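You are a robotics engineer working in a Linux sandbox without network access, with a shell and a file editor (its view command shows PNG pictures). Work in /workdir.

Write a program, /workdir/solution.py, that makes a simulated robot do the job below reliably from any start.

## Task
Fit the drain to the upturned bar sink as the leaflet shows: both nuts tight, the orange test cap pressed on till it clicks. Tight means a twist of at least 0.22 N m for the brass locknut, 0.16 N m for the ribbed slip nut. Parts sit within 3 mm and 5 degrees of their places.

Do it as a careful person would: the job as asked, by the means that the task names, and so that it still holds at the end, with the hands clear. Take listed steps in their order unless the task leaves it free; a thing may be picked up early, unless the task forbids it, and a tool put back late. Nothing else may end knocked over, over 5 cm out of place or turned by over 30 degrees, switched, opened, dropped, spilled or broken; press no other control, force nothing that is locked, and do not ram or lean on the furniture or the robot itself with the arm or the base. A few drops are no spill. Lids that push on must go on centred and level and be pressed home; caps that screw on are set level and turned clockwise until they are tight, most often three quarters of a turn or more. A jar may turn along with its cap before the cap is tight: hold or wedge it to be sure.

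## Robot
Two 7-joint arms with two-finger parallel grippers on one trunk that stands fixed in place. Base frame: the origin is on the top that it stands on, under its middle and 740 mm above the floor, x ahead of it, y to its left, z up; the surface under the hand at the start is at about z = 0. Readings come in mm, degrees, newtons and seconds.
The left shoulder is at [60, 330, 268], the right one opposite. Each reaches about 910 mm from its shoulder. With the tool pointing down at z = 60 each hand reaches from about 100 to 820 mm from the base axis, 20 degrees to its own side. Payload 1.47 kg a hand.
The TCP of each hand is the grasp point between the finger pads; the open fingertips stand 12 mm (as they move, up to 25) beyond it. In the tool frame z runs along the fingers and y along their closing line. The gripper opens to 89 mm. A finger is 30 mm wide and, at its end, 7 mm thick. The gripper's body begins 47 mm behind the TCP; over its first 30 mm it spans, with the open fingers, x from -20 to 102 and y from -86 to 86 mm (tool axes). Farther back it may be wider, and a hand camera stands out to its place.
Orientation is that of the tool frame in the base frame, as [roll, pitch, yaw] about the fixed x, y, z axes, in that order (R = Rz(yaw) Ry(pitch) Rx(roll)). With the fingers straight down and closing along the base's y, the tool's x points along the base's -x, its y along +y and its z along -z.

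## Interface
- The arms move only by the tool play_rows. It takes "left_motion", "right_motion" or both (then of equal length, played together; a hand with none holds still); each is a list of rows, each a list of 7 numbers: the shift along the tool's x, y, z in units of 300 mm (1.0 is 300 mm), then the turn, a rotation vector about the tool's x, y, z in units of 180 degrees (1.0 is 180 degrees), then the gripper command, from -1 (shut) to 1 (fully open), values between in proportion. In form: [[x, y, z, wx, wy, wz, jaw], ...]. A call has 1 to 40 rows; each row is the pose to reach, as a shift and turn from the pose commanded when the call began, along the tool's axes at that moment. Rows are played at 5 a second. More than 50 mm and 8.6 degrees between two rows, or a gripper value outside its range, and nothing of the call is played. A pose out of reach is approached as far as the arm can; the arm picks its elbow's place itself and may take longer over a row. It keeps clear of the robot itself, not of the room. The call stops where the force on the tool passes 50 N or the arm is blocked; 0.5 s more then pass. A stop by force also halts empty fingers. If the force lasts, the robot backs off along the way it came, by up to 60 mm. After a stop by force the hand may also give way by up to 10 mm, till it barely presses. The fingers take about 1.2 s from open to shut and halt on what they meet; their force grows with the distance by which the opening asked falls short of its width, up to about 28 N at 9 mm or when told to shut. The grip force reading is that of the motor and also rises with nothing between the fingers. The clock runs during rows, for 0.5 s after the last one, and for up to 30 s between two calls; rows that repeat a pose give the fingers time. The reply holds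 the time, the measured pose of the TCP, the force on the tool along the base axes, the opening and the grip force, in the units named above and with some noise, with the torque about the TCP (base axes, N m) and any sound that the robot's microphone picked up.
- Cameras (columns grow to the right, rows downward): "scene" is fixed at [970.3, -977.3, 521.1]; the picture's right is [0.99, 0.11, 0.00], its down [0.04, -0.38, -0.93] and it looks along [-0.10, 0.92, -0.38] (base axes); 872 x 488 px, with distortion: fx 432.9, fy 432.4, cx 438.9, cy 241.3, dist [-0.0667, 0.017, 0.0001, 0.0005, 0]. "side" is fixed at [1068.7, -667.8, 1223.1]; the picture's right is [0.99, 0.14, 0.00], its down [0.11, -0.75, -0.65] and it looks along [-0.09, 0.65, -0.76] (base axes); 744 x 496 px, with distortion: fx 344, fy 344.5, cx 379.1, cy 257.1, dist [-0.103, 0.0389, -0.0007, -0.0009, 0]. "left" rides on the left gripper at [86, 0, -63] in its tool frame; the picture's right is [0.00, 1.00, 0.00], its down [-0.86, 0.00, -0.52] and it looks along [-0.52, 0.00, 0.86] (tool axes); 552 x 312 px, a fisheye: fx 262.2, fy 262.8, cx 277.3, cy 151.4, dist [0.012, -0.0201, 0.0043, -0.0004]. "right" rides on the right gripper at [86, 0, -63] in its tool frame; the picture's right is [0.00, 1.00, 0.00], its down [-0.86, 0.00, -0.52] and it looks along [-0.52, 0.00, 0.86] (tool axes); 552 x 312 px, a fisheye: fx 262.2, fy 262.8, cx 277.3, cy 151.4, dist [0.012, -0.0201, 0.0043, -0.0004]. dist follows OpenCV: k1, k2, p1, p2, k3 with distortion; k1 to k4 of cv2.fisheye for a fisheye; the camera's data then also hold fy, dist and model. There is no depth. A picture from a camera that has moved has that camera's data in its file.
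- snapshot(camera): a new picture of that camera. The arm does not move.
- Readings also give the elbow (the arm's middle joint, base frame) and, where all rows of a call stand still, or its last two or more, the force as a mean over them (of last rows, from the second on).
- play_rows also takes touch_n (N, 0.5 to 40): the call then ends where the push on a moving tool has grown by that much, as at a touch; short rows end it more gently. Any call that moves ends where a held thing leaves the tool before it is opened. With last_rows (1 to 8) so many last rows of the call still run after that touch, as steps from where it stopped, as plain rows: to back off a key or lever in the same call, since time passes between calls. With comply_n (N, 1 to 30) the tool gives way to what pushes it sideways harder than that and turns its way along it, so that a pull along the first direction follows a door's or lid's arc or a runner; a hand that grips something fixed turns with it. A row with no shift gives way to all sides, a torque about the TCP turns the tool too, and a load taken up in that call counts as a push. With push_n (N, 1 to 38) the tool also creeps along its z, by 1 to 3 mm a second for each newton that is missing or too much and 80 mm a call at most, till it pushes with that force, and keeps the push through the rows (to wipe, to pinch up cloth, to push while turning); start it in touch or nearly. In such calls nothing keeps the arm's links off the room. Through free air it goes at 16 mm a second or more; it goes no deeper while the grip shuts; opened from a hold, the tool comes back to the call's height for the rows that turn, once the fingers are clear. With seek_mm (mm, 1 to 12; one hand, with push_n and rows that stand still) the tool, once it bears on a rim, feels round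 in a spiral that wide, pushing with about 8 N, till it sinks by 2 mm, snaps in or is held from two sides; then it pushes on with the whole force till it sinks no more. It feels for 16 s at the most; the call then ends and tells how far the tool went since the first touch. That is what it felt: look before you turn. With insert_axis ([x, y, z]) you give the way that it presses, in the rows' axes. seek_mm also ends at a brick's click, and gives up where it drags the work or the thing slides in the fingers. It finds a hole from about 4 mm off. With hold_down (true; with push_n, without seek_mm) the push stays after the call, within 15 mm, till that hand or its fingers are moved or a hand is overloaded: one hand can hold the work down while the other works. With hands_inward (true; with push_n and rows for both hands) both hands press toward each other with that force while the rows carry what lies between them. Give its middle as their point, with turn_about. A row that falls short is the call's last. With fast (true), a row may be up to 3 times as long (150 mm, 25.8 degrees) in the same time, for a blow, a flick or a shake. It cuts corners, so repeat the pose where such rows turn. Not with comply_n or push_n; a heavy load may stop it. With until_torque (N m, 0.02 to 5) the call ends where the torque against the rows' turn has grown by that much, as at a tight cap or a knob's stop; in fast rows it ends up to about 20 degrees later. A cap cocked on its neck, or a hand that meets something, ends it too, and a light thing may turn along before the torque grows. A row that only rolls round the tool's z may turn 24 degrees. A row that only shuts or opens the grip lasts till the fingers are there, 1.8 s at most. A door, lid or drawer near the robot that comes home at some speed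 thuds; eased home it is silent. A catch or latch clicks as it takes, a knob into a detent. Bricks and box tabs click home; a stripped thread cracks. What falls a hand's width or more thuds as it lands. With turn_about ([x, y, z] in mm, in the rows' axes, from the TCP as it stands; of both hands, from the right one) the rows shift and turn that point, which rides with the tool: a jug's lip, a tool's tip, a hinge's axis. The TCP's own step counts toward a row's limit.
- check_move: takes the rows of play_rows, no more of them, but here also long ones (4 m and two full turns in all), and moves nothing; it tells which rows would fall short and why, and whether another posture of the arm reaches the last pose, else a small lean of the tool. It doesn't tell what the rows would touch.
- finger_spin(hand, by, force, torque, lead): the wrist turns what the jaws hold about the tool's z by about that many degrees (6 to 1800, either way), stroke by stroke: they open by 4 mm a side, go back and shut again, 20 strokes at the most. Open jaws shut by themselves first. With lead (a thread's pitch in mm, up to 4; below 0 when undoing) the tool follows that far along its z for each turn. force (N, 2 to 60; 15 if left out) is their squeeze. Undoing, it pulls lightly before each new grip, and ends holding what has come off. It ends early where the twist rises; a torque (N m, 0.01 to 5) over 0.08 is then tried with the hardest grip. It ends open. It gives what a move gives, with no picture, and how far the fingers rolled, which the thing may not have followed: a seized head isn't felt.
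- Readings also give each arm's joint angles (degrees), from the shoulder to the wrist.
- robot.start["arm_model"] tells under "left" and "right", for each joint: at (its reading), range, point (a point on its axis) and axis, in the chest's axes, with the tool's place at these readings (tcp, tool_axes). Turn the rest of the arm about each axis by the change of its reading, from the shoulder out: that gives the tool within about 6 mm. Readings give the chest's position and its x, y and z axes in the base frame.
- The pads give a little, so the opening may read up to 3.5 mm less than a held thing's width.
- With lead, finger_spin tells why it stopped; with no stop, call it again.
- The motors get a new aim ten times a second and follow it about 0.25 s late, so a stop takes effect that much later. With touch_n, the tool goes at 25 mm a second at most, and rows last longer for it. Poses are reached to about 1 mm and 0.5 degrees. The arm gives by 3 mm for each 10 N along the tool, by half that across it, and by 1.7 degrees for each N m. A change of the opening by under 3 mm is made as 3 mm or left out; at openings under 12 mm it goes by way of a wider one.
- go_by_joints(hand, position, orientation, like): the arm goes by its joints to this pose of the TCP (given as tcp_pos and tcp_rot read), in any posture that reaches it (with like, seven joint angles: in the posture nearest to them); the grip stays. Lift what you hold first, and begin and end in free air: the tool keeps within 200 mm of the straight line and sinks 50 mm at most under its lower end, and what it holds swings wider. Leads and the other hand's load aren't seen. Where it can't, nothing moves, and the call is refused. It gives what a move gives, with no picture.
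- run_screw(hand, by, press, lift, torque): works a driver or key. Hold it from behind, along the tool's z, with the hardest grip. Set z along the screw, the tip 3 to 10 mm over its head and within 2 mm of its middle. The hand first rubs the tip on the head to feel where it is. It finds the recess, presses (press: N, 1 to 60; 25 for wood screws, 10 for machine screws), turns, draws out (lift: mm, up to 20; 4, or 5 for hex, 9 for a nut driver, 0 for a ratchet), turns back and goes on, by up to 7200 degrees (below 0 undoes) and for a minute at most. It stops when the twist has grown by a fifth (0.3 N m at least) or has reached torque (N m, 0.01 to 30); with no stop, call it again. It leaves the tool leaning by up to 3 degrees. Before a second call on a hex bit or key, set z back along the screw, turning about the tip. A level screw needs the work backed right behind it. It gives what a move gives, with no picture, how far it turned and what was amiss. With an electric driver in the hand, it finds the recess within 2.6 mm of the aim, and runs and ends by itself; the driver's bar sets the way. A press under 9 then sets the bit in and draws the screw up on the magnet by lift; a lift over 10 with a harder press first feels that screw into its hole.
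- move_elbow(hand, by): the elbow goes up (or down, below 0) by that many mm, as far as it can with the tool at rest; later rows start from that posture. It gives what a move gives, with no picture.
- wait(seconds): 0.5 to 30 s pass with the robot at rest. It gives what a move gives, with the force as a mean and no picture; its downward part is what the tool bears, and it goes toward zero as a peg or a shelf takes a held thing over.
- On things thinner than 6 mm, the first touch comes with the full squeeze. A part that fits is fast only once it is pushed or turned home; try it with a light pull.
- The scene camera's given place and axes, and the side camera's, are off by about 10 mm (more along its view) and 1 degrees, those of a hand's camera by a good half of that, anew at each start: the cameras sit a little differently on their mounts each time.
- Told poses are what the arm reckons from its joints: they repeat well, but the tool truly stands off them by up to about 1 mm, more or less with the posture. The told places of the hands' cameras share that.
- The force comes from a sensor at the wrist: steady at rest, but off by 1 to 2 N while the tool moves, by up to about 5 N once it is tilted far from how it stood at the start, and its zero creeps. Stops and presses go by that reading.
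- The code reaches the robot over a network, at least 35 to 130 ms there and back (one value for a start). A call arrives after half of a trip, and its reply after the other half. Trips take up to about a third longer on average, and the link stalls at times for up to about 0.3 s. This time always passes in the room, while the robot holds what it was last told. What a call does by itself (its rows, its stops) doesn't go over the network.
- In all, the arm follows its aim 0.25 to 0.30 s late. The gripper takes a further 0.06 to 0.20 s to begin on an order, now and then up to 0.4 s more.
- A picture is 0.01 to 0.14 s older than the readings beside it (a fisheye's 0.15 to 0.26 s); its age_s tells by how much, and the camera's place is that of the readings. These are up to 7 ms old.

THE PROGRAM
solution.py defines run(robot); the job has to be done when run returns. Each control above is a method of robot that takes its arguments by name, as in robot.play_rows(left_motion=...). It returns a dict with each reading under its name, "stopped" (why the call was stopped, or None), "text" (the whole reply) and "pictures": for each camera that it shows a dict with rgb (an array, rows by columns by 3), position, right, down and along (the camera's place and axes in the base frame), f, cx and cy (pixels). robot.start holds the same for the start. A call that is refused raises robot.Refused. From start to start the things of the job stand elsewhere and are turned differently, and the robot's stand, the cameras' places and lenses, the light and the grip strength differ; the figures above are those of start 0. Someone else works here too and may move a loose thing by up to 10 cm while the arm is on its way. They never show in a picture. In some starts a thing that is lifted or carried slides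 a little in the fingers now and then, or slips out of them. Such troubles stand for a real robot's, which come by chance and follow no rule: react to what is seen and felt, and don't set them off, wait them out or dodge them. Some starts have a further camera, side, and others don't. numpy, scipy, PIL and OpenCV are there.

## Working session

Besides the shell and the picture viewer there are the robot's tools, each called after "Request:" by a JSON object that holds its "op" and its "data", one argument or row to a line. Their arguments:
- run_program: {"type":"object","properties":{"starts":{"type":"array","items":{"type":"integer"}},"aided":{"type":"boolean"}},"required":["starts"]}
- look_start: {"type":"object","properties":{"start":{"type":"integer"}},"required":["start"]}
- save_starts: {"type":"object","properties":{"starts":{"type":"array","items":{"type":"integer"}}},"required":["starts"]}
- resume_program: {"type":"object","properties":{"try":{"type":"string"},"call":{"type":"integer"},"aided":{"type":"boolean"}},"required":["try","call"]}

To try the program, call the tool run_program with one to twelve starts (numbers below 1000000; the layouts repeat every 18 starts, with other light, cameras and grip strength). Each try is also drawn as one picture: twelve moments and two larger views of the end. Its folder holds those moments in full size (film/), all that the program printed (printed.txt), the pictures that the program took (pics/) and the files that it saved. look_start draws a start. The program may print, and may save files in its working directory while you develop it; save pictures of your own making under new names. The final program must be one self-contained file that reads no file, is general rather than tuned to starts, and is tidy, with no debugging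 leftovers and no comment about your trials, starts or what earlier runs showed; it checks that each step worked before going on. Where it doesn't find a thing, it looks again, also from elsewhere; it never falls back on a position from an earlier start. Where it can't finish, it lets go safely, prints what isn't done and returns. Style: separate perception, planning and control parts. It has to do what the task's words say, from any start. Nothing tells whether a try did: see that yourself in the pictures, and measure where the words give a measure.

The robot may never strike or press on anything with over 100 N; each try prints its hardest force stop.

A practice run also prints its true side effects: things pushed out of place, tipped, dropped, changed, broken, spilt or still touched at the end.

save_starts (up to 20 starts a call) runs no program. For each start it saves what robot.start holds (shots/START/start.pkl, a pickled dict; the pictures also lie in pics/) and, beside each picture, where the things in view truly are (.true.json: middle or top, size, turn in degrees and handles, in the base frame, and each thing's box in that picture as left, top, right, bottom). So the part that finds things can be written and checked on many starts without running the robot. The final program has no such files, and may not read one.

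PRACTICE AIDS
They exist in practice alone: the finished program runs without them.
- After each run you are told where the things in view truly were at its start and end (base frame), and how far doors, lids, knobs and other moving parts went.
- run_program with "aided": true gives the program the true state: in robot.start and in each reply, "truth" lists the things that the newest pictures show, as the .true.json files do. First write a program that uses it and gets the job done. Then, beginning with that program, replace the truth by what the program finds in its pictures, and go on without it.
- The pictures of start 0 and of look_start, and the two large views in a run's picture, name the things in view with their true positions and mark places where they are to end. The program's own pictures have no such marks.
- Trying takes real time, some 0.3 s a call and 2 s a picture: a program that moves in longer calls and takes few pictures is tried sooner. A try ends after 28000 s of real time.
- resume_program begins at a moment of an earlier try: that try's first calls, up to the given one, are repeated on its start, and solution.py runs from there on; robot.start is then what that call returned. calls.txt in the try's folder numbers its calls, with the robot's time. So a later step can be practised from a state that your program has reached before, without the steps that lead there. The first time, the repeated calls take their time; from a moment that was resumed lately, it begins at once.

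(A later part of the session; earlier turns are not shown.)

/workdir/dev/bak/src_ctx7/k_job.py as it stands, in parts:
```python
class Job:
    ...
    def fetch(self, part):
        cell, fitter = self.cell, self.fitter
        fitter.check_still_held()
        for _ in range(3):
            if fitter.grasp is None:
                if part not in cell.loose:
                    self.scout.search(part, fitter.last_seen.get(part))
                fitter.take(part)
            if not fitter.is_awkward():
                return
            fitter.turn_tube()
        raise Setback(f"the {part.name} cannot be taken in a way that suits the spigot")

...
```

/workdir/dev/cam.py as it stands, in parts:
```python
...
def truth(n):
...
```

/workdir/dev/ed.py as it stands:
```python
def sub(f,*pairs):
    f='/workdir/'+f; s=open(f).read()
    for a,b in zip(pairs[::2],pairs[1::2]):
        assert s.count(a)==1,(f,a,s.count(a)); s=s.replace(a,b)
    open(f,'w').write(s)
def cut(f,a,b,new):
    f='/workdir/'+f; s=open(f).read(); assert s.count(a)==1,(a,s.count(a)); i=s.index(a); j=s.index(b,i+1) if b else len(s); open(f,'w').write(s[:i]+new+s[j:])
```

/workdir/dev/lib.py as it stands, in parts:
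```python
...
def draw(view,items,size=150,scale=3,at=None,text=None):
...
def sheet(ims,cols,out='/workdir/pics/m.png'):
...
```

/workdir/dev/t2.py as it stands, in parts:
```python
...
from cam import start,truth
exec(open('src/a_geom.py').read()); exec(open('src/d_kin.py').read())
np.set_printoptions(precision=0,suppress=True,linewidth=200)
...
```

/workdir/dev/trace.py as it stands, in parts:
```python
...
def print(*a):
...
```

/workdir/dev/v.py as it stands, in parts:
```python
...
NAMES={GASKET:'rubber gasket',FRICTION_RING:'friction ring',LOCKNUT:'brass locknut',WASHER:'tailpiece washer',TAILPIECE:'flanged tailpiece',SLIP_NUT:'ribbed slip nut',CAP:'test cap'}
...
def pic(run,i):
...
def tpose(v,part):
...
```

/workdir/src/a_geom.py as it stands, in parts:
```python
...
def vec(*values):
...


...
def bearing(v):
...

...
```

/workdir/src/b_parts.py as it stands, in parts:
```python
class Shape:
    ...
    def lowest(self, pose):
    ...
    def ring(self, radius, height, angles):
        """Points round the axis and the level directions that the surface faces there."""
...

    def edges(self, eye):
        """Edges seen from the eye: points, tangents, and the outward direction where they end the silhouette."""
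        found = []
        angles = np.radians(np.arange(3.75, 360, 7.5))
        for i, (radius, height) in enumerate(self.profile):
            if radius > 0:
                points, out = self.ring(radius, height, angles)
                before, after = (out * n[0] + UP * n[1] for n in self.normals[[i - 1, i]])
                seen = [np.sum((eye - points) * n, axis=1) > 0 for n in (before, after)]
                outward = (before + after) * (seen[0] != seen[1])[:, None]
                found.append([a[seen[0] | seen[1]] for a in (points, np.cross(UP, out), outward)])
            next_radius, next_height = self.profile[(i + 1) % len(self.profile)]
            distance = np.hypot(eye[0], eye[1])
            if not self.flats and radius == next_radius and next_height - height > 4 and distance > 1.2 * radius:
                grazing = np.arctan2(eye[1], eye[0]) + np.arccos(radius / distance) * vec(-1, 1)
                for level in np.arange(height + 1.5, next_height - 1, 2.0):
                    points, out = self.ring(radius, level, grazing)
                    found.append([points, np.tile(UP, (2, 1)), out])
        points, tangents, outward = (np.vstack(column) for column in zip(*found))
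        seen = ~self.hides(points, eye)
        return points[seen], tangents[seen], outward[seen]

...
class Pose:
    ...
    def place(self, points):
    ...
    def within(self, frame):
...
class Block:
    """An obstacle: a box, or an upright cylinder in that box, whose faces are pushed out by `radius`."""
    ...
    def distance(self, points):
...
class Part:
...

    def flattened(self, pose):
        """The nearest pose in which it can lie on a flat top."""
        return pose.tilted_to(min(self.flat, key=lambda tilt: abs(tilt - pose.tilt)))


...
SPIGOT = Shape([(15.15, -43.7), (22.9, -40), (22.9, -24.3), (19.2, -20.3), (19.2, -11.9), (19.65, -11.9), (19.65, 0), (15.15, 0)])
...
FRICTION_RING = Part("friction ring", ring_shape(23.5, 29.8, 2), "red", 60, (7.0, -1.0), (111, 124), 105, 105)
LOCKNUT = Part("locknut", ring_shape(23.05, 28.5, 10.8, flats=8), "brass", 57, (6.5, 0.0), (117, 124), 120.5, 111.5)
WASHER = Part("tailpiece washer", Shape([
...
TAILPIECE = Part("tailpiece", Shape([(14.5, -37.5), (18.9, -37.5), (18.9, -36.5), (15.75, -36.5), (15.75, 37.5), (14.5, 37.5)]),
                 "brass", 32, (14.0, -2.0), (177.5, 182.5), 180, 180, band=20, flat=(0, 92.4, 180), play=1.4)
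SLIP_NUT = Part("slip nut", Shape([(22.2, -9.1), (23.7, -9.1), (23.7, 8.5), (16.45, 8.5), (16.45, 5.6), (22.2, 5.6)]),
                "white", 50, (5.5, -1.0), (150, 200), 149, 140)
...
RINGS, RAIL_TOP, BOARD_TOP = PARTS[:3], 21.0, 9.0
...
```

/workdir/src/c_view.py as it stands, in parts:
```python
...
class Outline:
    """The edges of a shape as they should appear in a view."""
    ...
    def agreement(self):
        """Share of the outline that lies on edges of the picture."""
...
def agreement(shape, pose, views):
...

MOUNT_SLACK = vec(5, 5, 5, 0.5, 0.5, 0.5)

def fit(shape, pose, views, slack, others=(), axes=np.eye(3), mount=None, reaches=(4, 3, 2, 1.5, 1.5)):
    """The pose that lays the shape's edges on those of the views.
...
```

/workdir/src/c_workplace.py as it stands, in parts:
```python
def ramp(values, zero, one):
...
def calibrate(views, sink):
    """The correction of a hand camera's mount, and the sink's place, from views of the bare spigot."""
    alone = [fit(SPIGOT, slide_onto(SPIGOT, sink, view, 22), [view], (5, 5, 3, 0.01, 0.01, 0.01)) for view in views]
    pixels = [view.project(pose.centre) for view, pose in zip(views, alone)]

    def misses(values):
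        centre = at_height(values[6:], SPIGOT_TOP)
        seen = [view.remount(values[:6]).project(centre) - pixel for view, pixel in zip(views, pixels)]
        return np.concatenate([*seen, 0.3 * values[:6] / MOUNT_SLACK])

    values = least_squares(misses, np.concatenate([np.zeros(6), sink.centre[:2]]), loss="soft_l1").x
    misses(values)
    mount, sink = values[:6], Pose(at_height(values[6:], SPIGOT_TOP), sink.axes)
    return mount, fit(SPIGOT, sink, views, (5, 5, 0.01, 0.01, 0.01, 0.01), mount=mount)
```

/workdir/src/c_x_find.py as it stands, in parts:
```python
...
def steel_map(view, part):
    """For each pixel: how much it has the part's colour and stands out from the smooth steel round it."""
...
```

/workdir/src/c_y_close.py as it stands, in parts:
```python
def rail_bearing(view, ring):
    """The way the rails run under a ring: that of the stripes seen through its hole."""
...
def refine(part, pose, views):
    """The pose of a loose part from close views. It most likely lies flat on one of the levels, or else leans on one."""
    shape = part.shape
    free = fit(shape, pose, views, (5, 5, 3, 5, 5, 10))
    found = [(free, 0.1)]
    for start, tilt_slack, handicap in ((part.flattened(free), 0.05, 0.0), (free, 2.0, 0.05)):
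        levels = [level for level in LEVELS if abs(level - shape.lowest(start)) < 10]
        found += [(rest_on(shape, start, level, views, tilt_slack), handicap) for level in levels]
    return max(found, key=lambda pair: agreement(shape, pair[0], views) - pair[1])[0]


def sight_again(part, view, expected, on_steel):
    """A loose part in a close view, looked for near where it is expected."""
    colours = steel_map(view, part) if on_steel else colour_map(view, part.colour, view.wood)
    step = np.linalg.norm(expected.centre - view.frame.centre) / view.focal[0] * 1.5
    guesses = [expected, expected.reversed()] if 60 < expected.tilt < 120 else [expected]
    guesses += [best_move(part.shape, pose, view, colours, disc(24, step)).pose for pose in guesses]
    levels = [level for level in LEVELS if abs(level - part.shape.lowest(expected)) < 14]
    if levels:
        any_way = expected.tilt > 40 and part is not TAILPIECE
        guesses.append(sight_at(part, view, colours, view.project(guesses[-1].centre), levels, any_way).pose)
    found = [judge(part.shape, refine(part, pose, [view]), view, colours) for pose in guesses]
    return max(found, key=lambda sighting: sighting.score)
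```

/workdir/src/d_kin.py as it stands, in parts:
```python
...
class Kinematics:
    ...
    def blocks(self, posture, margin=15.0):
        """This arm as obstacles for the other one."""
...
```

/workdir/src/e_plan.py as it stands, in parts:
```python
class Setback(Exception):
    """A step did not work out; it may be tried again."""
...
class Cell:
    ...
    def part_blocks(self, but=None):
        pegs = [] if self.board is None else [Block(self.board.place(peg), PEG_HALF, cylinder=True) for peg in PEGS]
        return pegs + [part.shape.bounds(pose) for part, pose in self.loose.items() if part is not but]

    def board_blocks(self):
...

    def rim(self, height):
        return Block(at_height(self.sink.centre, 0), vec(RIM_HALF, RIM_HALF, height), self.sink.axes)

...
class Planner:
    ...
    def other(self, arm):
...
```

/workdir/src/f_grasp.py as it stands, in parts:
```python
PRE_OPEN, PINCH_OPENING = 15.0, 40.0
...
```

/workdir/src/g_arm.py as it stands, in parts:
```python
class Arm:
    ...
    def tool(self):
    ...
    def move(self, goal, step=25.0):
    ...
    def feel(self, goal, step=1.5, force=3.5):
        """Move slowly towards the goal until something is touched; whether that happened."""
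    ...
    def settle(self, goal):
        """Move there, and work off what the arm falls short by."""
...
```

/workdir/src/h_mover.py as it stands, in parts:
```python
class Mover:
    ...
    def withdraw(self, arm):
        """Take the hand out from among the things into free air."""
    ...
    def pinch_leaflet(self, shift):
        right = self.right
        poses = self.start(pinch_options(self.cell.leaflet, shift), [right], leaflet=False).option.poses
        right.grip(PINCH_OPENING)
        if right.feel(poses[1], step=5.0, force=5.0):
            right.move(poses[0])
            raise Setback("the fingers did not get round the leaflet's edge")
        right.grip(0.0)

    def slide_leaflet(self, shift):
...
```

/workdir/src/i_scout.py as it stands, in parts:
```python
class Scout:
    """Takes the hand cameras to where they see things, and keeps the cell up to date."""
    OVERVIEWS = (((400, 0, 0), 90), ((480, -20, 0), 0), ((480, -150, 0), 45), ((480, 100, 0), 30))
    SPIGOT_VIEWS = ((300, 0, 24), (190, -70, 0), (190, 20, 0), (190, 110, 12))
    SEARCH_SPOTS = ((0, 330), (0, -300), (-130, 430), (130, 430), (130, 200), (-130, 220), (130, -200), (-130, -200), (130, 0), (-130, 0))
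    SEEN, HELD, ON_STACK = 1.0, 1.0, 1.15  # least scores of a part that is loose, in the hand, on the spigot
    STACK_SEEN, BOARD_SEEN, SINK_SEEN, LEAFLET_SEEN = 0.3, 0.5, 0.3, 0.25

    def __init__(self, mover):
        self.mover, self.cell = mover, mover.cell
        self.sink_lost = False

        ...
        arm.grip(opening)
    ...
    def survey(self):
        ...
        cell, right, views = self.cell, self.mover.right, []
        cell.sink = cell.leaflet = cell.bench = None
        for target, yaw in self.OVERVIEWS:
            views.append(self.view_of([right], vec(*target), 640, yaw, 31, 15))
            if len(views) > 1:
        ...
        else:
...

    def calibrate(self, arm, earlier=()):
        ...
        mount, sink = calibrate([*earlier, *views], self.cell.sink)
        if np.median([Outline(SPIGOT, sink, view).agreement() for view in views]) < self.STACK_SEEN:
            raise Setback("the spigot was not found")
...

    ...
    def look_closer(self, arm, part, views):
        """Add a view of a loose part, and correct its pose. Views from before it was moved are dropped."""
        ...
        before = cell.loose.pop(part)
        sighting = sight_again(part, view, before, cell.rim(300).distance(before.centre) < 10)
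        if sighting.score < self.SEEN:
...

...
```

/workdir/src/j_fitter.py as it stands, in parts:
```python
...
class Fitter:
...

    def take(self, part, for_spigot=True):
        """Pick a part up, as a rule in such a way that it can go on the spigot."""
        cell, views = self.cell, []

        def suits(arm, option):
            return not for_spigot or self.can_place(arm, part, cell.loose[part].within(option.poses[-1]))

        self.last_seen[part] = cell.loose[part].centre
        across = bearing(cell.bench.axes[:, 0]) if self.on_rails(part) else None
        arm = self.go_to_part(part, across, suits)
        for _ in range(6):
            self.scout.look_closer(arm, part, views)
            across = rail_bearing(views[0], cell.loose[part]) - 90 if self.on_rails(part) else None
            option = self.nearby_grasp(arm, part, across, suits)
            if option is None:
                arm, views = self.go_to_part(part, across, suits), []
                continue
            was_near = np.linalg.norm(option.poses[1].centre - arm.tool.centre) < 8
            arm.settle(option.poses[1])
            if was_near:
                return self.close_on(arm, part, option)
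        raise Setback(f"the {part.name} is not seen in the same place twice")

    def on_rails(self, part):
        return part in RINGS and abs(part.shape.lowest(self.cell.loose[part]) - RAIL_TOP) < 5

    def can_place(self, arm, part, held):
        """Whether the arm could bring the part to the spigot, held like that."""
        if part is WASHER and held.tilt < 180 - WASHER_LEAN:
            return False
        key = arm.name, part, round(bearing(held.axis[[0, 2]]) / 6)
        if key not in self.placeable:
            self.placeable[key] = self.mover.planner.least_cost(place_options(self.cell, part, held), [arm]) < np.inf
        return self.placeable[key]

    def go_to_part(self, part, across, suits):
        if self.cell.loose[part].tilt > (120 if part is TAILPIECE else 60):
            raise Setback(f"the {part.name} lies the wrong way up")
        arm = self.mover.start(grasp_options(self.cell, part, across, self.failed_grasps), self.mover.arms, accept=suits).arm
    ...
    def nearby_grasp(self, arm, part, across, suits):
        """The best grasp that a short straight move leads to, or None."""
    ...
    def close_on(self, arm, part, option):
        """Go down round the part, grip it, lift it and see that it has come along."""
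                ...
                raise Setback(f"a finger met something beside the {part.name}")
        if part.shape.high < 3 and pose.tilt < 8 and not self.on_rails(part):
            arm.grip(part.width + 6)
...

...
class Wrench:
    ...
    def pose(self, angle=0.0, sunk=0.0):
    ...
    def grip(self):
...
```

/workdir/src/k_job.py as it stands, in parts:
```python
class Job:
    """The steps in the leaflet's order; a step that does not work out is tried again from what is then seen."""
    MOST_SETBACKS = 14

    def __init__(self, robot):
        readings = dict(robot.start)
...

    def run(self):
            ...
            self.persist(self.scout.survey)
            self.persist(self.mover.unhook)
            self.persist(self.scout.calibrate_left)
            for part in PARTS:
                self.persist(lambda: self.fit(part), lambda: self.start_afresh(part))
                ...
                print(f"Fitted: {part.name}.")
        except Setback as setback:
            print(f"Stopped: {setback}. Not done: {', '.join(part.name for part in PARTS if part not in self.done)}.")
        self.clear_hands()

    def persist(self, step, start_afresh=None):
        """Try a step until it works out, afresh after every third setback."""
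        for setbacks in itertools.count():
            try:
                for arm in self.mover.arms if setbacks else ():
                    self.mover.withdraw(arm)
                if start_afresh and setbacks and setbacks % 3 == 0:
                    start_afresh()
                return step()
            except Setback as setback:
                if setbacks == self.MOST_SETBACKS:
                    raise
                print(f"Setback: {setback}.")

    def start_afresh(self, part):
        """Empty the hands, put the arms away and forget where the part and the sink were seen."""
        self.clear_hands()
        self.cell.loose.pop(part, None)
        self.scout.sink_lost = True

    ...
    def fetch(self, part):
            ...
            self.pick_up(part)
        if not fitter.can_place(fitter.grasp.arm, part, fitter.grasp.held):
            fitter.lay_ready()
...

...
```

```bash
cd /workdir; python - <<'E'
exec(open('dev/ed.py').read())
sub('src/c_view.py','MOUNT_SLACK = vec(5, 5, 5,','MOUNT_SLACK = vec(5, 5, 8,')
sub('src/c_workplace.py','''    return mount, fit(SPIGOT, sink, views, (5, 5, 0.01, 0.01, 0.01, 0.01), mount=mount)''','''    for _ in range(3):
        sink = fit(SPIGOT, sink, views, (5, 5, 0.01, 0.01, 0.01, 0.01), mount=mount)
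    return mount, sink''')
sub('src/i_scout.py','''np.median([Outline(SPIGOT, sink, view).agreement() for view in views]) < self.STACK_SEEN''','''agreement(SPIGOT, sink, views) < self.SPIGOT_SEEN''',
'STACK_SEEN, BOARD_SEEN, SINK_SEEN, LEAFLET_SEEN = 0.3, 0.5, 0.3, 0.25','SPIGOT_SEEN, STACK_SEEN, BOARD_SEEN, SINK_SEEN, LEAFLET_SEEN = 0.38, 0.3, 0.5, 0.3, 0.25')
sub('src/b_parts.py','''    def flattened(self, pose):''','''    def __eq__(self, other):
        return isinstance(other, Part) and self.name == other.name

    def __hash__(self):
        return hash(self.name)

    def flattened(self, pose):''',
'''LOCKNUT = Part("locknut"''','''FRICTION_RING_BY_WALL = replace(FRICTION_RING, width=11, overlap=(1.0, -1.0), release=(139, 152), offset=24.2, play=1.4)
LOCKNUT = Part("locknut"''')
sub('src/e_plan.py','if part is not but]','if part != but]')
cut('src/j_fitter.py','    def take(self','    def can_place(','''    def take(self, part, for_spigot=True):
        """Pick a part up, as a rule in such a way that it can go on the spigot."""
        cell, views, part = self.cell, [], self.as_it_lies(part)

        def suits(arm, option):
            return not for_spigot or self.can_place(arm, part, cell.loose[part].within(option.poses[-1]))

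        self.last_seen[part] = cell.loose[part].centre
        across = bearing(cell.bench.axes[:, 0]) if self.on_rails(part) else None
        arm = self.go_to_part(part, across, suits)
        for _ in range(6):
            self.scout.look_closer(arm, part, views)
            part = self.as_it_lies(part)
            across = rail_bearing(views[0], cell.loose[part]) - 90 if self.on_rails(part) else None
            option = self.nearby_grasp(arm, part, across, suits)
            if option is None:
                arm, views = self.go_to_part(part, across, suits), []
                continue
            was_near = np.linalg.norm(option.poses[1].centre - arm.tool.centre) < 8
            arm.grip(part.width + PRE_OPEN)
            arm.settle(option.poses[1])
            if was_near:
                return self.close_on(arm, part, option)
        raise Setback(f"the {part.name} is not seen in the same place twice")

    def on_rails(self, part):
        return part in RINGS and abs(part.shape.lowest(self.cell.loose[part]) - RAIL_TOP) < 5

    def lies_flat(self, part):
        return self.cell.loose[part].tilt < 8 and not self.on_rails(part)

    def as_it_lies(self, part):
        """The part with the grip that suits it: flat on a top, the thin friction ring can be had only by its wall."""
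        if part != FRICTION_RING:
            return part
        return FRICTION_RING_BY_WALL if self.lies_flat(part) else FRICTION_RING

''')
sub('src/j_fitter.py','key = arm.name, part, round(','key = arm.name, part, part.offset, round(',
'if part.shape.high < 3 and pose.tilt < 8 and not self.on_rails(part):','if part.offset and self.lies_flat(part):')
sub('src/k_job.py','fitter.can_place(fitter.grasp.arm, part, fitter.grasp.held)','fitter.can_place(fitter.grasp.arm, fitter.grasp.part, fitter.grasp.held)')
E
python dev/sum.py 033 | cut -c1-260 | awk '!s[substr($0,index($0,">>")+1)]++' | head -120
```

```text
== 033_start55
   #126 p16 178s >> Setback: the rubber gasket is hung up.
   #348 p39 557s sight_again tailpiece [465.6 476.9 13.1] t93.2 y-65 s=1.60| err [-0.4 1.9 -4.9] t92 y-153.0
   p16:tamp p17:tamp T1443(.39 .37 .32 .56 .52 .63) p38:start cpu23 p42:probes1 p43:probes5 T1437(.35 .37) | min again 1.24 held 1.36 stack 0.48 on_stack 1.44 | end #573 p57 959s
== 033_start57
   #96 p12 140s    stopped play_rows stopped in row 3 (right hand): the held thing left the tool; the commanded pose is now the measured one
   #96 p12 140s    text play_rows ['stopped in row 3 (right hand): the held thing left the tool; the commanded pose is now the measured one']
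   #96 p12 140s >> Setback: the right arm was stopped: stopped in row 3 (right hand): the held thing left the tool; the commanded pose is now the measured one.
   #96 p12 140s >> Setback: the rubber gasket is not in the hand.
   #103 p14 151s sight_again rubber gasket [ 537.8 -247.5 23. ] t0.0 y0 s=1.58| err [-2.2 -0.5 -0. ] t0 y90.0
   #120 p16 173s    stopped go_by_joints stopped (right hand): the held thing left the tool; the commanded pose is now the measured one
   #120 p16 173s    text go_by_joints ['heard: thud', 'stopped (right hand): the held thing left the tool; the commanded pose is now the measured one']
   #120 p16 173s >> Setback: the right arm was stopped: stopped (right hand): the held thing left the tool; the commanded pose is now the measured one.
   #195 p26 277s sight_again friction ring [ 485. -336.2 22. ] t0.0 y0 s=1.69| err [-3. -1.2 -0. ] t0 y107.0
   #201 p27 282s sight_again friction ring [ 485.4 -336. 22. ] t0.0 y0 s=1.67| err [-2.6 -1. -0. ] t0 y107.0
   #217 p29 304s sight_held friction ring from [ 0.4 1.3 16.5] ax-0.8 to [-1.4 1.3 17.4] t179.9 y-88 s=1.74 ax0.1 | err [-0.7 2.1 0.4] t1
   #217 p29 304s sight_stack [494.7 11.1 140. ] t0.0 y9 s=0.56| err [-2.3 -0.9 -0. ] t0 y99.0
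   #228 p30 320s sight_stack [494.8 11.1 140. ] t0.0 y9 s=0.59| err [-2.2 -0.9 -0. ] t0 y99.0
   #228 p30 320s sight_on_stack friction ring [494.4 10.4 104.4] t0.3 y28 s=1.71| err [-2.6 -0.6 -0.6] t0 y130.0
   #239 p32 334s sight_again locknut [ 388. -292.7 26.4] t0.0 y17 s=1.82| err [-2. -0.7 -0.6] t0 y107.0
   #247 p32 347s    stopped play_rows stopped in row 3 (right hand): the held thing left the tool; the commanded pose is now the measured one
   #247 p32 347s    text play_rows ['stopped in row 3 (right hand): the held thing left the tool; the commanded pose is now the measured one']
   #247 p32 347s >> Setback: the locknut is not in the hand.
   #254 p34 358s sight_again locknut [ 390.4 -289.7 26.4] t0.0 y19 s=1.75| err [-2.6 -0.7 -0.6] t0 y109.0
   #257 p35 361s sight_again locknut [ 390.4 -289.5 26.4] t0.0 y19 s=1.80| err [-2.6 -0.5 -0.6] t0 y109.0
   #271 p37 379s sight_held locknut from [ 0.3 1.4 17. ] ax-0.2 to [-1.6 0.5 20.9] t179.8 y-113 s=1.79 ax-0.1 | err [-2.3 0.9 0.6] t0
   #271 p37 379s sight_stack [495. 10.8 140. ] t0.0 y9 s=0.57| err [-2. -1.2 -0. ] t0 y99.0
   #282 p38 394s sight_stack [495. 10. 140.] t0.0 y9 s=0.62| err [-2. -1. -0.] t0 y99.0
   #282 p38 394s sight_on_stack locknut [494.9 9.9 120.3] t0.4 y112 s=1.72| err [-2.1 -1.1 0.3] t0 y-158.0
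   #287 p39 404s sight_stack [494.7 10.2 140. ] t0.0 y9 s=0.64| err [-2.3 -0.8 -0. ] t0 y99.0
   #351 p43 524s sight_held tailpiece washer from [ 0.1 -0. 22.5] ax-12.0 to [ 0.1 0.5 22.7] t167.6 y-147 s=1.16 ax-12.2 | err [ 2.1 0.4 -0.2] t0
   #372 p46 551s sight_again tailpiece [507.7 256.2 13.1] t90.8 y-11 s=1.67| err [-2.3 -1.8 -3.9] t92 y162.0
   #376 p47 556s sight_again tailpiece [507.6 256.3 13.2] t91.7 y-11 s=1.63| err [-2.4 -1.7 -3.8] t92 y162.0
   #383 p48 567s sight_held tailpiece from [18.7 -0. 26.2] ax-52.9 to [19. -0.8 24.1] t109.9 y85 s=1.58 ax-53.6 | err [-3.3 -1.3 0.7] t92
   #389 p49 575s sight_held tailpiece from [19. -0.8 24.1] ax-53.6 to [23.1 -0.6 25.8] t108.9 y85 s=1.44 ax-53.9 | err [ 0.7 -0.9 2.4] t19
   #397 p50 585s sight_held tailpiece from [23.1 -0.6 25.8] ax-53.9 to [20.5 -0.7 24.2] t110.1 y85 s=1.57 ax-53.5 | err [-2. -1. 0.2] t2
   #411 p51 602s sight_stack [495.6 8.6 140. ] t0.0 y9 s=0.49| err [ 0.6 -2.4 0. ] t0 y97.0
   #439 p55 643s sight_held slip nut from [ 0.5 0.4 19.3] ax-12.3 to [ 0. -0. 17.] t168.7 y48 s=1.50 ax-11.2 | err [-1.2 -0.4 2.4] t1
   #447 p56 655s sight_held slip nut from [ 0. -0. 17.] ax-11.2 to [ 0.1 0.3 16.9] t168.8 y48 s=1.58 ax-11.1 | err [-1.1 -0.4 2.6] t0
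   #514 p59 739s sight_on_stack slip nut [495.9 11.8 148.3] t0.2 y-47 s=1.21| err [0.9 0.8 8.3] t0 y-171.0
   #625 p61 1012s >> Setback: the slip nut is not tight on its seat.
   #736 p64 1284s sight_stack [491. 5.5 140. ] t0.0 y9 s=0.55| err [-2. -1.5 -0. ] t0 y97.0
   #840 p65 1544s sight_on_stack slip nut [490. 3.6 139.4] t0.5 y-107 s=1.56| err [-2. -0.4 -0.6] t0 y-175.0
   #865 p69 1582s sight_stack [489.8 3.5 140. ] t0.0 y6 s=0.52| err [-2.2 -1.5 -0. ] t0 y97.0
   #969 p70 1841s sight_stack [488.2 2.2 140. ] t0.0 y6 s=0.53| err [-2.8 -0.8 0. ] t0 y96.0
   #973 p71 1849s sight_stack [488.4 1.1 140. ] t0.0 y6 s=0.52| err [-2.6 -1.9 0. ] t0 y96.0
   #1077 p72 2110s sight_stack [488. -0.7 140. ] t0.0 y6 s=0.47| err [-2. -1.7 -0. ] t0 y96.0
   #1081 p73 2118s sight_stack [488. -1.1 140. ] t0.0 y6 s=0.51| err [-2. -2.1 -0. ] t0 y96.0
   #1182 p74 2378s sight_stack [487. -2.7 140. ] t0.0 y6 s=0.51| err [-2. -0.7 -0. ] t0 y96.0
   #1207 p78 2416s sight_stack [486.9 -3.7 140. ] t0.0 y6 s=0.51| err [-2.1 -1.7 -0. ] t0 y96.0
   #1315 p80 2684s sight_stack [485.6 -5.9 140. ] t0.0 y6 s=0.54| err [-2.4 -1.9 -0. ] t0 y96.0
   #1526 p83 3212s sight_stack [484.1 -11. 140. ] t0.0 y6 s=0.50| err [-1.9 -2. -0. ] t0 y96.0
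   #1544 p86 3239s sight_stack [484. -10.9 140. ] t0.0 y6 s=0.56| err [-2. -1.9 0. ] t0 y96.0
   #1553 p87 3251s sight_stack [483.7 -11. 140. ] t0.0 y6 s=0.53| err [-2.3 -2. -0. ] t0 y96.0
   #1661 p89 3517s sight_stack [482.5 -12.9 140. ] t0.0 y6 s=0.52| err [-2.5 -1.9 -0. ] t0 y96.0
   #1765 p90 3777s sight_on_stack slip nut [481.9 -14.4 139.4] t0.5 y-108 s=1.68| err [-2.1 -0.4 -0.6] t0 y-176.0
   #1874 p92 4048s >> Stopped: the slip nut is not tight on its seat. Not done: slip nut, test cap.
   T1451(.21 .58 .24 .77 .23 .86 .59) p49:probes1 p50:probes4 p55:probes1 p56:probes8 p57:probes14 p58:probes16 | min again 1.24 held 1.16 stack 0.43 on_stack 1.21 | end #1877 p92 4052s
== 033_start58
   #237 p30 360s >> Setback: the fingers did not close on the tailpiece washer.
   #274 p36 411s sight_again tailpiece [473.8 290.5 17.3] t92.4 y56 s=1.39| err [-2.2 0.5 0.3] t92 y-126.0
   #277 p37 415s sight_again tailpiece [473.5 291.4 15.8] t91.7 y55 s=1.52| err [-2.5 1.4 -1.2] t92 y-126.0
   #287 p38 430s sight_held tailpiece from [20.2 -0. 7.7] ax-56.2 to [19.4 0.4 8.2] t80.8 y-105 s=1.65 ax-56.3 | err [-2.5 -0.2 0.2] t92
   #302 p39 451s sight_again tailpiece [469.9 289.4 14.2] t92.7 y-41 s=1.59| err [-1.1 0.4 -3.8] t92 y144.0
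   #350 p44 515s sight_stack [416.5 32.4 140. ] t0.0 y50 s=0.52| err [-2.5 -3.6 0. ] t0 y50.0
   #350 p44 515s sight_on_stack tailpiece [416.5 32.7 180.8] t0.5 y-165 s=1.51| err [-1.5 -2.3 0.8] t0 y-84.0
   #359 p45 527s sight_again slip nut [718.4 269. 9.1] t0.0 y1 s=1.58| err [ 0.4 2. -5.9] t15 y-118.0
   #359 p45 527s >> Setback: no safe way there was found.
   #367 p45 546s    REFUSED go_by_joints it found no way there; nothing moved
   #397 p50 596s sight_again slip nut [717.9 269.6 9.1] t0.0 y1 s=1.53| err [-0.1 2.6 -5.9] t15 y-118.0
   p16:tamp T1441(.36 .15 .45 .47) p42:probes1 p43:probes3 T1442(.21 .22 .21 .22 .17 .48 .46) | min again 1.27 held 1.30 stack 0.49 on_stack 1.41 | end #607 p68 975s
== 033_start59
   #96 p13 139s sight_held rubber gasket from [ -0.3 -24.2 23.8] ax0.0 to [ 1.7 -24.9 23.8] t179.5 y30 s=1.64 ax0.5 | err [ 2. -0.9 0.1] t1
   #111 p15 158s sight_on_stack rubber gasket [513.2 30. 101.1] t0.6 y-30 s=1.57| err [ 0.2 2. -0.9] t0 y52.0
   #173 p25 246s sight_stack [511.9 30.4 140. ] t0.0 y71 s=0.53| err [-0.1 2.4 0. ] t0 y161.0
   #173 p25 246s sight_on_stack locknut [511.9 30.3 120.5] t0.2 y113 s=1.58| err [-0.1 2.3 0.5] t0 y158.0
   #178 p26 255s sight_stack [511.4 30.4 140. ] t0.0 y71 s=0.61| err [-0.6 2.4 0. ] t0 y161.0
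   #216 p27 337s sight_stack [511.4 31. 140. ] t0.0 y71 s=0.61| err [0.4 2. 0. ] t0 y161.0
   #216 p27 337s sight_on_stack locknut [511.3 31.1 111.6] t0.3 y108 s=1.53| err [0.3 2.1 0.6] t0 y153.0
   #333 p35 474s sight_held tailpiece washer from [ 0.5 -0.8 22.5] ax27.2 to [ 0.8 -1. 22.1] t151.5 y148 s=1.31 ax27.2 | err [ 2.3 -1.4 0.3] t2
   #333 p35 474s >> Setback: the tailpiece washer did not go on.
   #339 p36 481s sight_held tailpiece washer from [ 0.8 -1. 22.1] ax27.2 to [ 0.3 -1.2 22. ] t152.9 y148 s=1.17 ax25.9 | err [ 0.4 -2. 0. ] t2
   #369 p38 514s sight_on_stack tailpiece washer [510.1 30. 140.9] t0.4 y-151 s=1.47| err [ 0.1 2. -0.1] t0 y-14.0
   #410 p44 585s sight_stack [511.8 31.1 140. ] t0.0 y71 s=0.43| err [0.8 2.1 0. ] t0 y161.0
   #458 p51 663s sight_stack [510.9 31.8 140. ] t0.0 y71 s=0.42| err [-0.1 2.8 0. ] t0 y161.0
   #500 p59 737s sight_stack [511.1 31.8 140. ] t0.0 y71 s=0.40| err [0.1 2.8 0. ] t0 y161.0
   #526 p63 777s >> Stopped: no safe way there was found. Not done: tailpiece, slip nut, test cap.
   T1447(.18 .19 .29 .44 .48) p31:probes1 p32:probes8 p33:probes14 p34:probes20 p36:probes1 p37:probes6 | min again 1.19 held 1.17 stack 0.40 on_stack 1.47 | end #538 p63 797s
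== 033_start61
   #353 p42 528s sight_held tailpiece from [20.1 1. 20.7] ax-53.9 to [20.4 1.1 20.6] t109.0 y90 s=1.50 ax-53.9 | err [ 2. 1. -1.3] t3
   #353 p42 528s >> Setback: the tailpiece did not go on.
   #367 p44 545s sight_held tailpiece from [20.2 0.8 21.2] ax-53.6 to [20.6 0.9 20.4] t108.8 y90 s=1.48 ax-53.9 | err [ 2.8 1. -2.1] t2
   #394 p45 575s sight_held tailpiece from [20.6 0.9 20.4] ax-53.9 to [20.3 0.8 20.7] t109.4 y90 s=1.46 ax-53.8 | err [ 2.5 1.3 -1.4] t4
   #444 p47 631s sight_held tailpiece from [20.4 0.6 20.1] ax-54.1 to [20.4 0.6 20.5] t108.7 y90 s=1.40 ax-54.0 | err [ 2.7 0.7 -1.3] t3
   #458 p49 647s sight_held tailpiece from [19.9 0.8 20.7] ax-53.7 to [20.6 0.9 20.5] t108.6 y90 s=1.46 ax-54.0 | err [ 2.3 0.6 -1.5] t2
   #600 p61 840s sight_held tailpiece from [19.2 0.6 21. ] ax-53.3 to [19.5 0.7 20.4] t109.6 y-90 s=1.47 ax-53.7 | err [ 2.3 1. -1.1] t2
   #653 p63 899s sight_held tailpiece from [19.3 0.7 20.8] ax-53.6 to [19.8 1. 20.1] t109.9 y-90 s=1.41 ax-53.6 | err [ 2.2 0.5 -2.3] t2
   #681 p65 931s sight_held tailpiece from [19.5 0.8 20.7] ax-53.6 to [19.2 0.7 20.5] t110.3 y-90 s=1.45 ax-53.5 | err [ 2. 0.9 -1.5] t18
   #719 p67 974s sight_held tailpiece from [19.3 0.9 20.4] ax-53.6 to [19.6 0.9 20.6] t109.5 y-90 s=1.39 ax-53.7 | err [ 2.3 1.3 -1.5] t2
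   #743 p68 1002s sight_held tailpiece from [19.6 0.9 20.6] ax-53.7 to [19.4 0.8 20.5] t109.2 y-90 s=1.49 ax-53.8 | err [ 2.6 0.7 -1.7] t2
   #769 p69 1030s sight_held tailpiece from [19.4 0.8 20.5] ax-53.8 to [19.7 0.8 20.1] t108.7 y-90 s=1.48 ax-54.0 | err [ 2. 1.2 -1.7] t2
   #780 p71 1044s sight_held tailpiece from [19.1 0.7 20.8] ax-53.7 to [19.3 0.8 20.3] t109.1 y-90 s=1.51 ax-53.8 | err [ 2.5 0.5 -1.6] t2
   #809 p72 1075s sight_held tailpiece from [19.3 0.8 20.3] ax-53.8 to [19.7 0.9 20.4] t108.6 y-90 s=1.45 ax-54.0 | err [ 2. 1.1 -1.7] t2
   #880 p77 1170s sight_stack [514.9 7. 140. ] t0.0 y1 s=0.48| err [-0.1 -2. -0. ] t0 y91.0
   #917 p83 1230s sight_held tailpiece from [19.2 0.7 20.9] ax-53.4 to [19. 0.7 20.5] t110.7 y-90 s=1.43 ax-53.3 | err [ 2.1 1.2 -0.7] t2
   #998 p86 1319s sight_held tailpiece from [19.2 1.2 20.1] ax-53.8 to [19.8 1. 20. ] t109.5 y-90 s=1.43 ax-53.7 | err [ 2.6 1.6 -1.8] t2
   #1009 p88 1333s sight_held tailpiece from [18.9 0.8 20.2] ax-53.7 to [19.4 0.7 20. ] t109.0 y-90 s=1.43 ax-53.9 | err [ 2.3 1.3 -1.9] t2
   #1064 p90 1394s sight_held tailpiece from [18.8 0.5 20.1] ax-53.9 to [18.9 0.9 20.2] t108.9 y-90 s=1.45 ax-53.9 | err [ 2.4 1.1 -1.4] t2
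   #1102 p93 1438s sight_held tailpiece from [18.9 0.6 20.8] ax-53.7 to [18.7 0.7 20.2] t109.2 y-90 s=1.44 ax-53.8 | err [ 2.1 0.8 -1.1] t1
   #1116 p94 1454s sight_stack [515.4 7. 140. ] t0.0 y1 s=0.42| err [ 0.4 -2. 0. ] t0 y91.0
   #1116 p94 1454s sight_on_stack tailpiece [516.2 6.5 182.3] t12.3 y142 s=1.42| err [ 1.2 -1.5 2.3] t0 y48.0
   #1116 p94 1454s >> Setback: the tailpiece is hung up.
   #1164 p106 1537s sight_again tailpiece [494.5 288.7 18.1] t91.2 y-180 s=0.25| err [ -20.5 280.7 -161.9] t0 y48.0
   #1164 p106 1537s >> Setback: the tailpiece is no longer where it was.
   #1218 p117 1646s sight_again tailpiece [371.4 168.2 17.4] t92.4 y177 s=0.15| err [-102.6 77.2 -98.6] t94 y18.0
   #1266 p128 1736s sight_again tailpiece [372.5 175.2 26.4] t92.4 y178 s=0.10| err [-101.5 84.2 -89.6] t94 y18.0
   #1266 p128 1736s >> Stopped: the tailpiece is no longer where it was. Not done: tailpiece, slip nut, test cap.
   p16:tamp T1442(.23 .55 .37 .68 .44) p38:probes1 p39:probes8 p40:probes14 p41:probes20 p43:probes1 p44:probes8 p45:probes14 p46:probes20 p48:probes1 p49:probes8 p50:probes14 p51:probes20 p60:probes1 p61:probes8 p62:probes14 p63:probes20 p65:probes1 p66:probe
== 033_start62
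   #87 p13 121s    stopped go_by_joints stopped (right hand): the held thing left the tool; the commanded pose is now the measured one
```

```bash
cd /workdir; grep -h "pinch_leaflet" runs/0[23]*/log.txt | awk '{print $NF}' | sort | uniq -c | tr '\n' ' '; echo; grep -h -B3 "press_cap" runs/033*/log.txt | grep feel | cut -c1-120; grep -h -B1 "drag_out" runs/035*/log.txt | grep feel | cut -c1-120 | head -5; grep -n "refine(" src/*.py
```

```text
      1 w2.6       3 w2.7       3 w2.8       3 w2.9       1 w3.0       2 w3.2 
#214 p25 309s feel False right [ 517.  -197.4   28.5] F[-1.3  0.3  2.9] w0.0 short 2.7 
#308 p36 454s feel False right [ 521.9 -220.2   30.3] F[-0.8  1.9  5.2] w0.0 short 2.6 
#156 p21 239s feel False right [ 439.8 -113.4   27.7] F[-0.4  0.   0.9] w0.0 short 0.4 
#195 p27 266s feel False right [ 537.2 -191.7   28.1] F[-0.3  0.8  2.4] w0.0 short 1.4 
src/c_y_close.py:82:def refine(part, pose, views):
src/c_y_close.py:103:    found = [judge(part.shape, refine(part, pose, [view]), view, colours) for pose in guesses]
src/i_scout.py:115:        cell.loose[part] = pose = refine(part, sighting.pose, views)
```

```bash
cd /workdir; python - <<'E'
exec(open('dev/ed.py').read())
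sub('src/a_geom.py','''    def edges(self, eye):
        """Edges seen from the eye''','''    def depth_in(self, pose, blocks):
        """How deep the solid would reach into the blocks."""
        rims = np.vstack([self.ring(radius, height, np.radians(np.arange(0, 360, 15)))[0] for radius, height in self.profile])
        return max(0.0, *(-block.distance(pose.place(rims)).min() for block in blocks))

    def edges(self, eye):
        """Edges seen from the eye''')
sub('src/c_y_close.py','def refine(part, pose, views):','def refine(part, pose, views, cell):',
'''    return max(found, key=lambda pair: agreement(shape, pair[0], views) - pair[1])[0]
''','''    scores = [agreement(shape, at, views) - handicap - 0.2 * ramp(shape.depth_in(at, cell.tops()), 1.5, 5.0) for at, handicap in found]
    return found[np.argmax(scores)][0]
''','def sight_again(part, view, expected, on_steel):','def sight_again(part, view, expected, cell):',
'''    colours = steel_map(view, part) if on_steel else''','''    on_steel = cell.rim(300).distance(expected.centre) < 10
    colours = steel_map(view, part) if on_steel else''','refine(part, pose, [view])','refine(part, pose, [view], cell)')
sub('src/i_scout.py','cell.rim(300).distance(before.centre) < 10)','cell)','refine(part, sighting.pose, views)','refine(part, sighting.pose, views, cell)')
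sub('src/e_plan.py','''    def rim(self, height):''','''    def tops(self):
        """The bench and the board on it, which loose parts lie on."""
        return [Block(vec(0, 0, -50), vec(2000, 2000, 50)), *self.board_blocks()]

    def rim(self, height):''')
sub('src/h_mover.py','''        if right.feel(poses[1], step=5.0, force=5.0):
            right.move(poses[0])
            raise Setback("the fingers did not get round the leaflet's edge")
        right.grip(0.0)
''','''        if not right.feel(poses[1], step=5.0, force=5.0):
            right.grip(0.0)
        if not 1.0 < right.opening < 8.0:
            right.grip(PINCH_OPENING)
            right.move(poses[0])
            raise Setback("the fingers did not get hold of the leaflet's edge")
''')
sub('src/k_job.py','''            self.persist(self.mover.unhook)
            self.persist(self.scout.calibrate_left)
''','''            self.persist(self.mover.unhook, self.scout.survey)
            self.persist(self.scout.calibrate_left, self.scout.survey)
''','''        except Setback as setback:
            print(f"Stopped''','''        except self.MISHAPS as setback:
            print(f"Stopped''','''            except Setback as setback:
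                if setbacks''','''            except self.MISHAPS as setback:
                if setbacks''','''        except Setback as setback:
            print(f"The hands''','''        except self.MISHAPS as setback:
            print(f"The hands''','''    MOST_SETBACKS = 14
''','''    MOST_SETBACKS = 14
    MISHAPS = (Setback, ValueError, LookupError)  # the last two arise where a picture gives nothing to work with
''')
sub('src/i_scout.py','''        cell.sink = cell.leaflet = cell.bench = None
''','''        cell.loose.clear()
''')
E
sed -n 12,36p src/i_scout.py; cat > dev/b3.py <<'E'
exec(open('/workdir/dev/v.py').read())
for run,i,part in (('033_start58',45,SLIP_NUT),('033_start58',50,SLIP_NUT),('033_start55',39,TAILPIECE),('033_start57',46,TAILPIECE),('033_start57',47,TAILPIECE),('033_start58',39,TAILPIECE)):
    v=pic(run,i); s=sight_again(part,v,v.cell.loose[part],v.cell); print(run,i,s.pose.centre-tpose(v,part).centre,'%.1f'%s.pose.tilt,v.truth[NAMES[part]]['tilt'],'%.2f'%s.score,v.cell.board is not None)
E
python dev/b3.py
```

```text
        self.mover, self.cell = mover, mover.cell
        self.sink_lost = False

    def view_of(self, arms, target, distance, yaw, lean, freedom=30, opening=0.0):
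        arm = self.mover.start(view_options(target, distance, yaw, lean, freedom), arms).arm
        arm.grip(opening)
        return self.mover.look(arm)

    def survey(self):
        """Find sink, leaflet, bench and parts with the right hand, which is free from the start."""
        cell, right, views = self.cell, self.mover.right, []
        cell.sink = cell.leaflet = cell.bench = None
        for target, yaw in self.OVERVIEWS:
            views.append(self.view_of([right], vec(*target), 640, yaw, 31, 15))
            if len(views) > 1:
                (sink, sink_score), (leaflet, leaflet_score) = find_sink(views, vec(450, 0, 0)), find_leaflet(views)
                if sink_score > self.SINK_SEEN and leaflet_score > self.LEAFLET_SEEN:
                    break
        else:
            raise Setback("the sink and the leaflet were not both found")
        cell.sink, cell.leaflet = sink, leaflet
        close = self.calibrate(right, views)
        cell.leaflet = fit(LEAFLET, find_leaflet(views)[0], views + close, LEVEL_SLACK)
        cell.bench = find_bench(views + close, cell.leaflet)
        self.spot_board(views + close[:1])
033_start58 45 [ 0.39  2.05 -5.9 ] 0.0 15 1.58 True
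033_start58 50 [-0.07  2.57 -5.9 ] 0.0 15 1.53 True
033_start55 39 [-0.47  2.05 -5.29] 93.3 92 1.60 True
033_start57 46 [-2.27 -1.79 -3.94] 90.8 92 1.67 True
033_start57 47 [-2.42 -1.72 -3.76] 91.7 92 1.63 True
033_start58 39 [-1.06  0.41 -3.84] 92.7 92 1.59 TrueTraceback (most recent call last):
  File "<stdin>", line 2, in <module>
  File "<string>", line 4, in sub
AssertionError: ('/workdir/src/a_geom.py', '    def edges(self, eye):\n        """Edges seen from the eye', 0)
```

```bash
cd /workdir; python - <<'E'
exec(open('dev/ed.py').read())
sub('src/b_parts.py','''    def edges(self, eye):
        """Edges seen from the eye''','''    def edges(self, eye):
        """Edges seen from the eye''') if 0 else None
E
grep -n "class Shape" src/*; grep -n -A1 "def edges" src/a_geom.py src/b_parts.py | head; tail -5 src/a_geom.py
```

```text
src/b_parts.py:3:class Shape:
src/b_parts.py:48:    def edges(self, eye):
src/b_parts.py-49-        """Edges seen from the eye: points, tangents, and the outward direction where they end the silhouette."""
--
src/b_parts.py:134:    def edges(self, eye):
src/b_parts.py-135-        found = []
--
src/b_parts.py:184:    def edges(self, eye):
src/b_parts.py-185-        return self.points, self.tangents, self.outward

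def frame_on(axis):
    """Orthonormal frame whose third column is `axis`."""
    side = unit(np.cross(vec(0, 1, 0) if abs(axis[1]) < 0.9 else vec(1, 0, 0), axis))
    return np.column_stack([side, np.cross(axis, side), axis])
```

```bash
cd /workdir; python - <<'E'
exec(open('dev/ed.py').read())
sub('src/b_parts.py','''    def edges(self, eye):
        """Edges seen from the eye''','''    def depth_in(self, pose, blocks):
        """How deep the solid would reach into the blocks."""
        rims = np.vstack([self.ring(radius, height, np.radians(np.arange(0, 360, 15)))[0] for radius, height in self.profile])
        return max(0.0, *(-block.distance(pose.place(rims)).min() for block in blocks))

    def edges(self, eye):
        """Edges seen from the eye''')
sub('src/c_y_close.py','def refine(part, pose, views):','def refine(part, pose, views, cell):',
'''    return max(found, key=lambda pair: agreement(shape, pair[0], views) - pair[1])[0]
''','''    scores = [agreement(shape, at, views) - handicap - 0.2 * ramp(shape.depth_in(at, cell.tops()), 1.5, 5.0) for at, handicap in found]
    return found[np.argmax(scores)][0]
''','def sight_again(part, view, expected, on_steel):','def sight_again(part, view, expected, cell):',
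'''    colours = steel_map(view, part) if on_steel else''','''    on_steel = cell.rim(300).distance(expected.centre) < 10
    colours = steel_map(view, part) if on_steel else''','refine(part, pose, [view])','refine(part, pose, [view], cell)')
sub('src/i_scout.py','cell.rim(300).distance(before.centre) < 10)','cell)','refine(part, sighting.pose, views)','refine(part, sighting.pose, views, cell)')
sub('src/e_plan.py','''    def rim(self, height):''','''    def tops(self):
        """The bench and the board on it, which loose parts lie on."""
        return [Block(vec(0, 0, -50), vec(2000, 2000, 50)), *self.board_blocks()]

    def rim(self, height):''')
sub('src/h_mover.py','''        if right.feel(poses[1], step=5.0, force=5.0):
            right.move(poses[0])
            raise Setback("the fingers did not get round the leaflet's edge")
        right.grip(0.0)
''','''        if not right.feel(poses[1], step=5.0, force=5.0):
            right.grip(0.0)
        if not 1.0 < right.opening < 8.0:
            right.grip(PINCH_OPENING)
            right.move(poses[0])
            raise Setback("the fingers did not get hold of the leaflet's edge")
''')
sub('src/k_job.py','''            self.persist(self.mover.unhook)
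            self.persist(self.scout.calibrate_left)
''','''            self.persist(self.mover.unhook, self.scout.survey)
            self.persist(self.scout.calibrate_left, self.scout.survey)
''','''        except Setback as setback:
            print(f"Stopped''','''        except self.MISHAPS as setback:
            print(f"Stopped''','''        except Setback as setback:
            print(f"The hands''','''        except self.MISHAPS as setback:
            print(f"The hands''','''    MOST_SETBACKS = 14
''','''    MOST_SETBACKS = 14
    MISHAPS = (Setback, ValueError, LookupError)  # the last two arise where a picture gives nothing to work with
''')
cut('src/k_job.py','    def persist(','    def start_afresh(','''    def persist(self, step, start_afresh=None):
        """Try a step until it works out, afresh after every third setback."""
        stale = False
        for attempt in itertools.count():
            try:
                for arm in self.mover.arms if attempt else ():
                    self.mover.withdraw(arm)
                if stale and start_afresh:
                    start_afresh()
                stale = False
                return step()
            except self.MISHAPS as setback:
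                if attempt == self.MOST_SETBACKS:
                    raise
                stale = stale or attempt % 3 == 2
                print(f"Setback: {setback}.")

''')
E
python dev/b3.py
```

```text
033_start58 45 [-0.51  2.19  3.1 ] 0.0 15 1.57 True
033_start58 50 [-0.89  1.61  3.1 ] 0.0 15 1.44 True
033_start55 39 [ 0.11  0.67 -0.65] 92.4 92 1.44 True
033_start57 46 [-2.33 -1.21  0.35] 92.4 92 1.50 True
033_start57 47 [-2.42 -1.72 -3.76] 91.7 92 1.63 True
033_start58 39 [-0.73  1.17 -0.65] 92.4 92 1.47 True
```

```bash
cd /workdir; cat > dev/b3.py <<'E'
exec(open('/workdir/dev/v.py').read())
ims=[]
for run,i,part in (('033_start58',45,SLIP_NUT),('033_start58',50,SLIP_NUT),('033_start55',39,TAILPIECE),('033_start57',47,TAILPIECE)):
    v=pic(run,i); s=sight_again(part,v,v.cell.loose[part],v.cell); print(run,i,show if 0 else v.cell.loose[part].centre,v.cell.loose[part].tilt,v.truth[NAMES[part]])
    ims.append(draw(v,[(part.shape,s.pose)],size=200,scale=2))
sheet(ims,4)
E
python dev/b3.py
```

```text
033_start58 45 [715.87 262.3   20.54] 16.686299002271962 {'name': 'ribbed slip nut', 'centre': [718.0, 267.0, 15.0], 'size': [51.0, 51.0, 17.0], 'yaw': -118.0, 'tilt': 15, 'foot_top_z': [-2.0, 31.0]}
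033_start58 50 [717.13 268.35  19.84] 12.625658640738745 {'name': 'ribbed slip nut', 'centre': [718.0, 267.0, 15.0], 'size': [51.0, 51.0, 17.0], 'yaw': -118.0, 'tilt': 15, 'foot_top_z': [-2.0, 31.0]}
033_start55 39 [466.63 474.35  16.23] 92.83941549080555 {'name': 'flanged tailpiece', 'centre': [466.0, 475.0, 18.0], 'size': [38.0, 38.0, 75.0], 'yaw': -153.0, 'tilt': 92, 'foot_top_z': [-10.0, 46.0]}
033_start57 47 [507.7  256.32  12.02] 91.1178221734351 {'name': 'flanged tailpiece', 'centre': [510.0, 258.0, 17.0], 'size': [38.0, 38.0, 75.0], 'yaw': 162.0, 'tilt': 92, 'foot_top_z': [-7.0, 42.0]}
```

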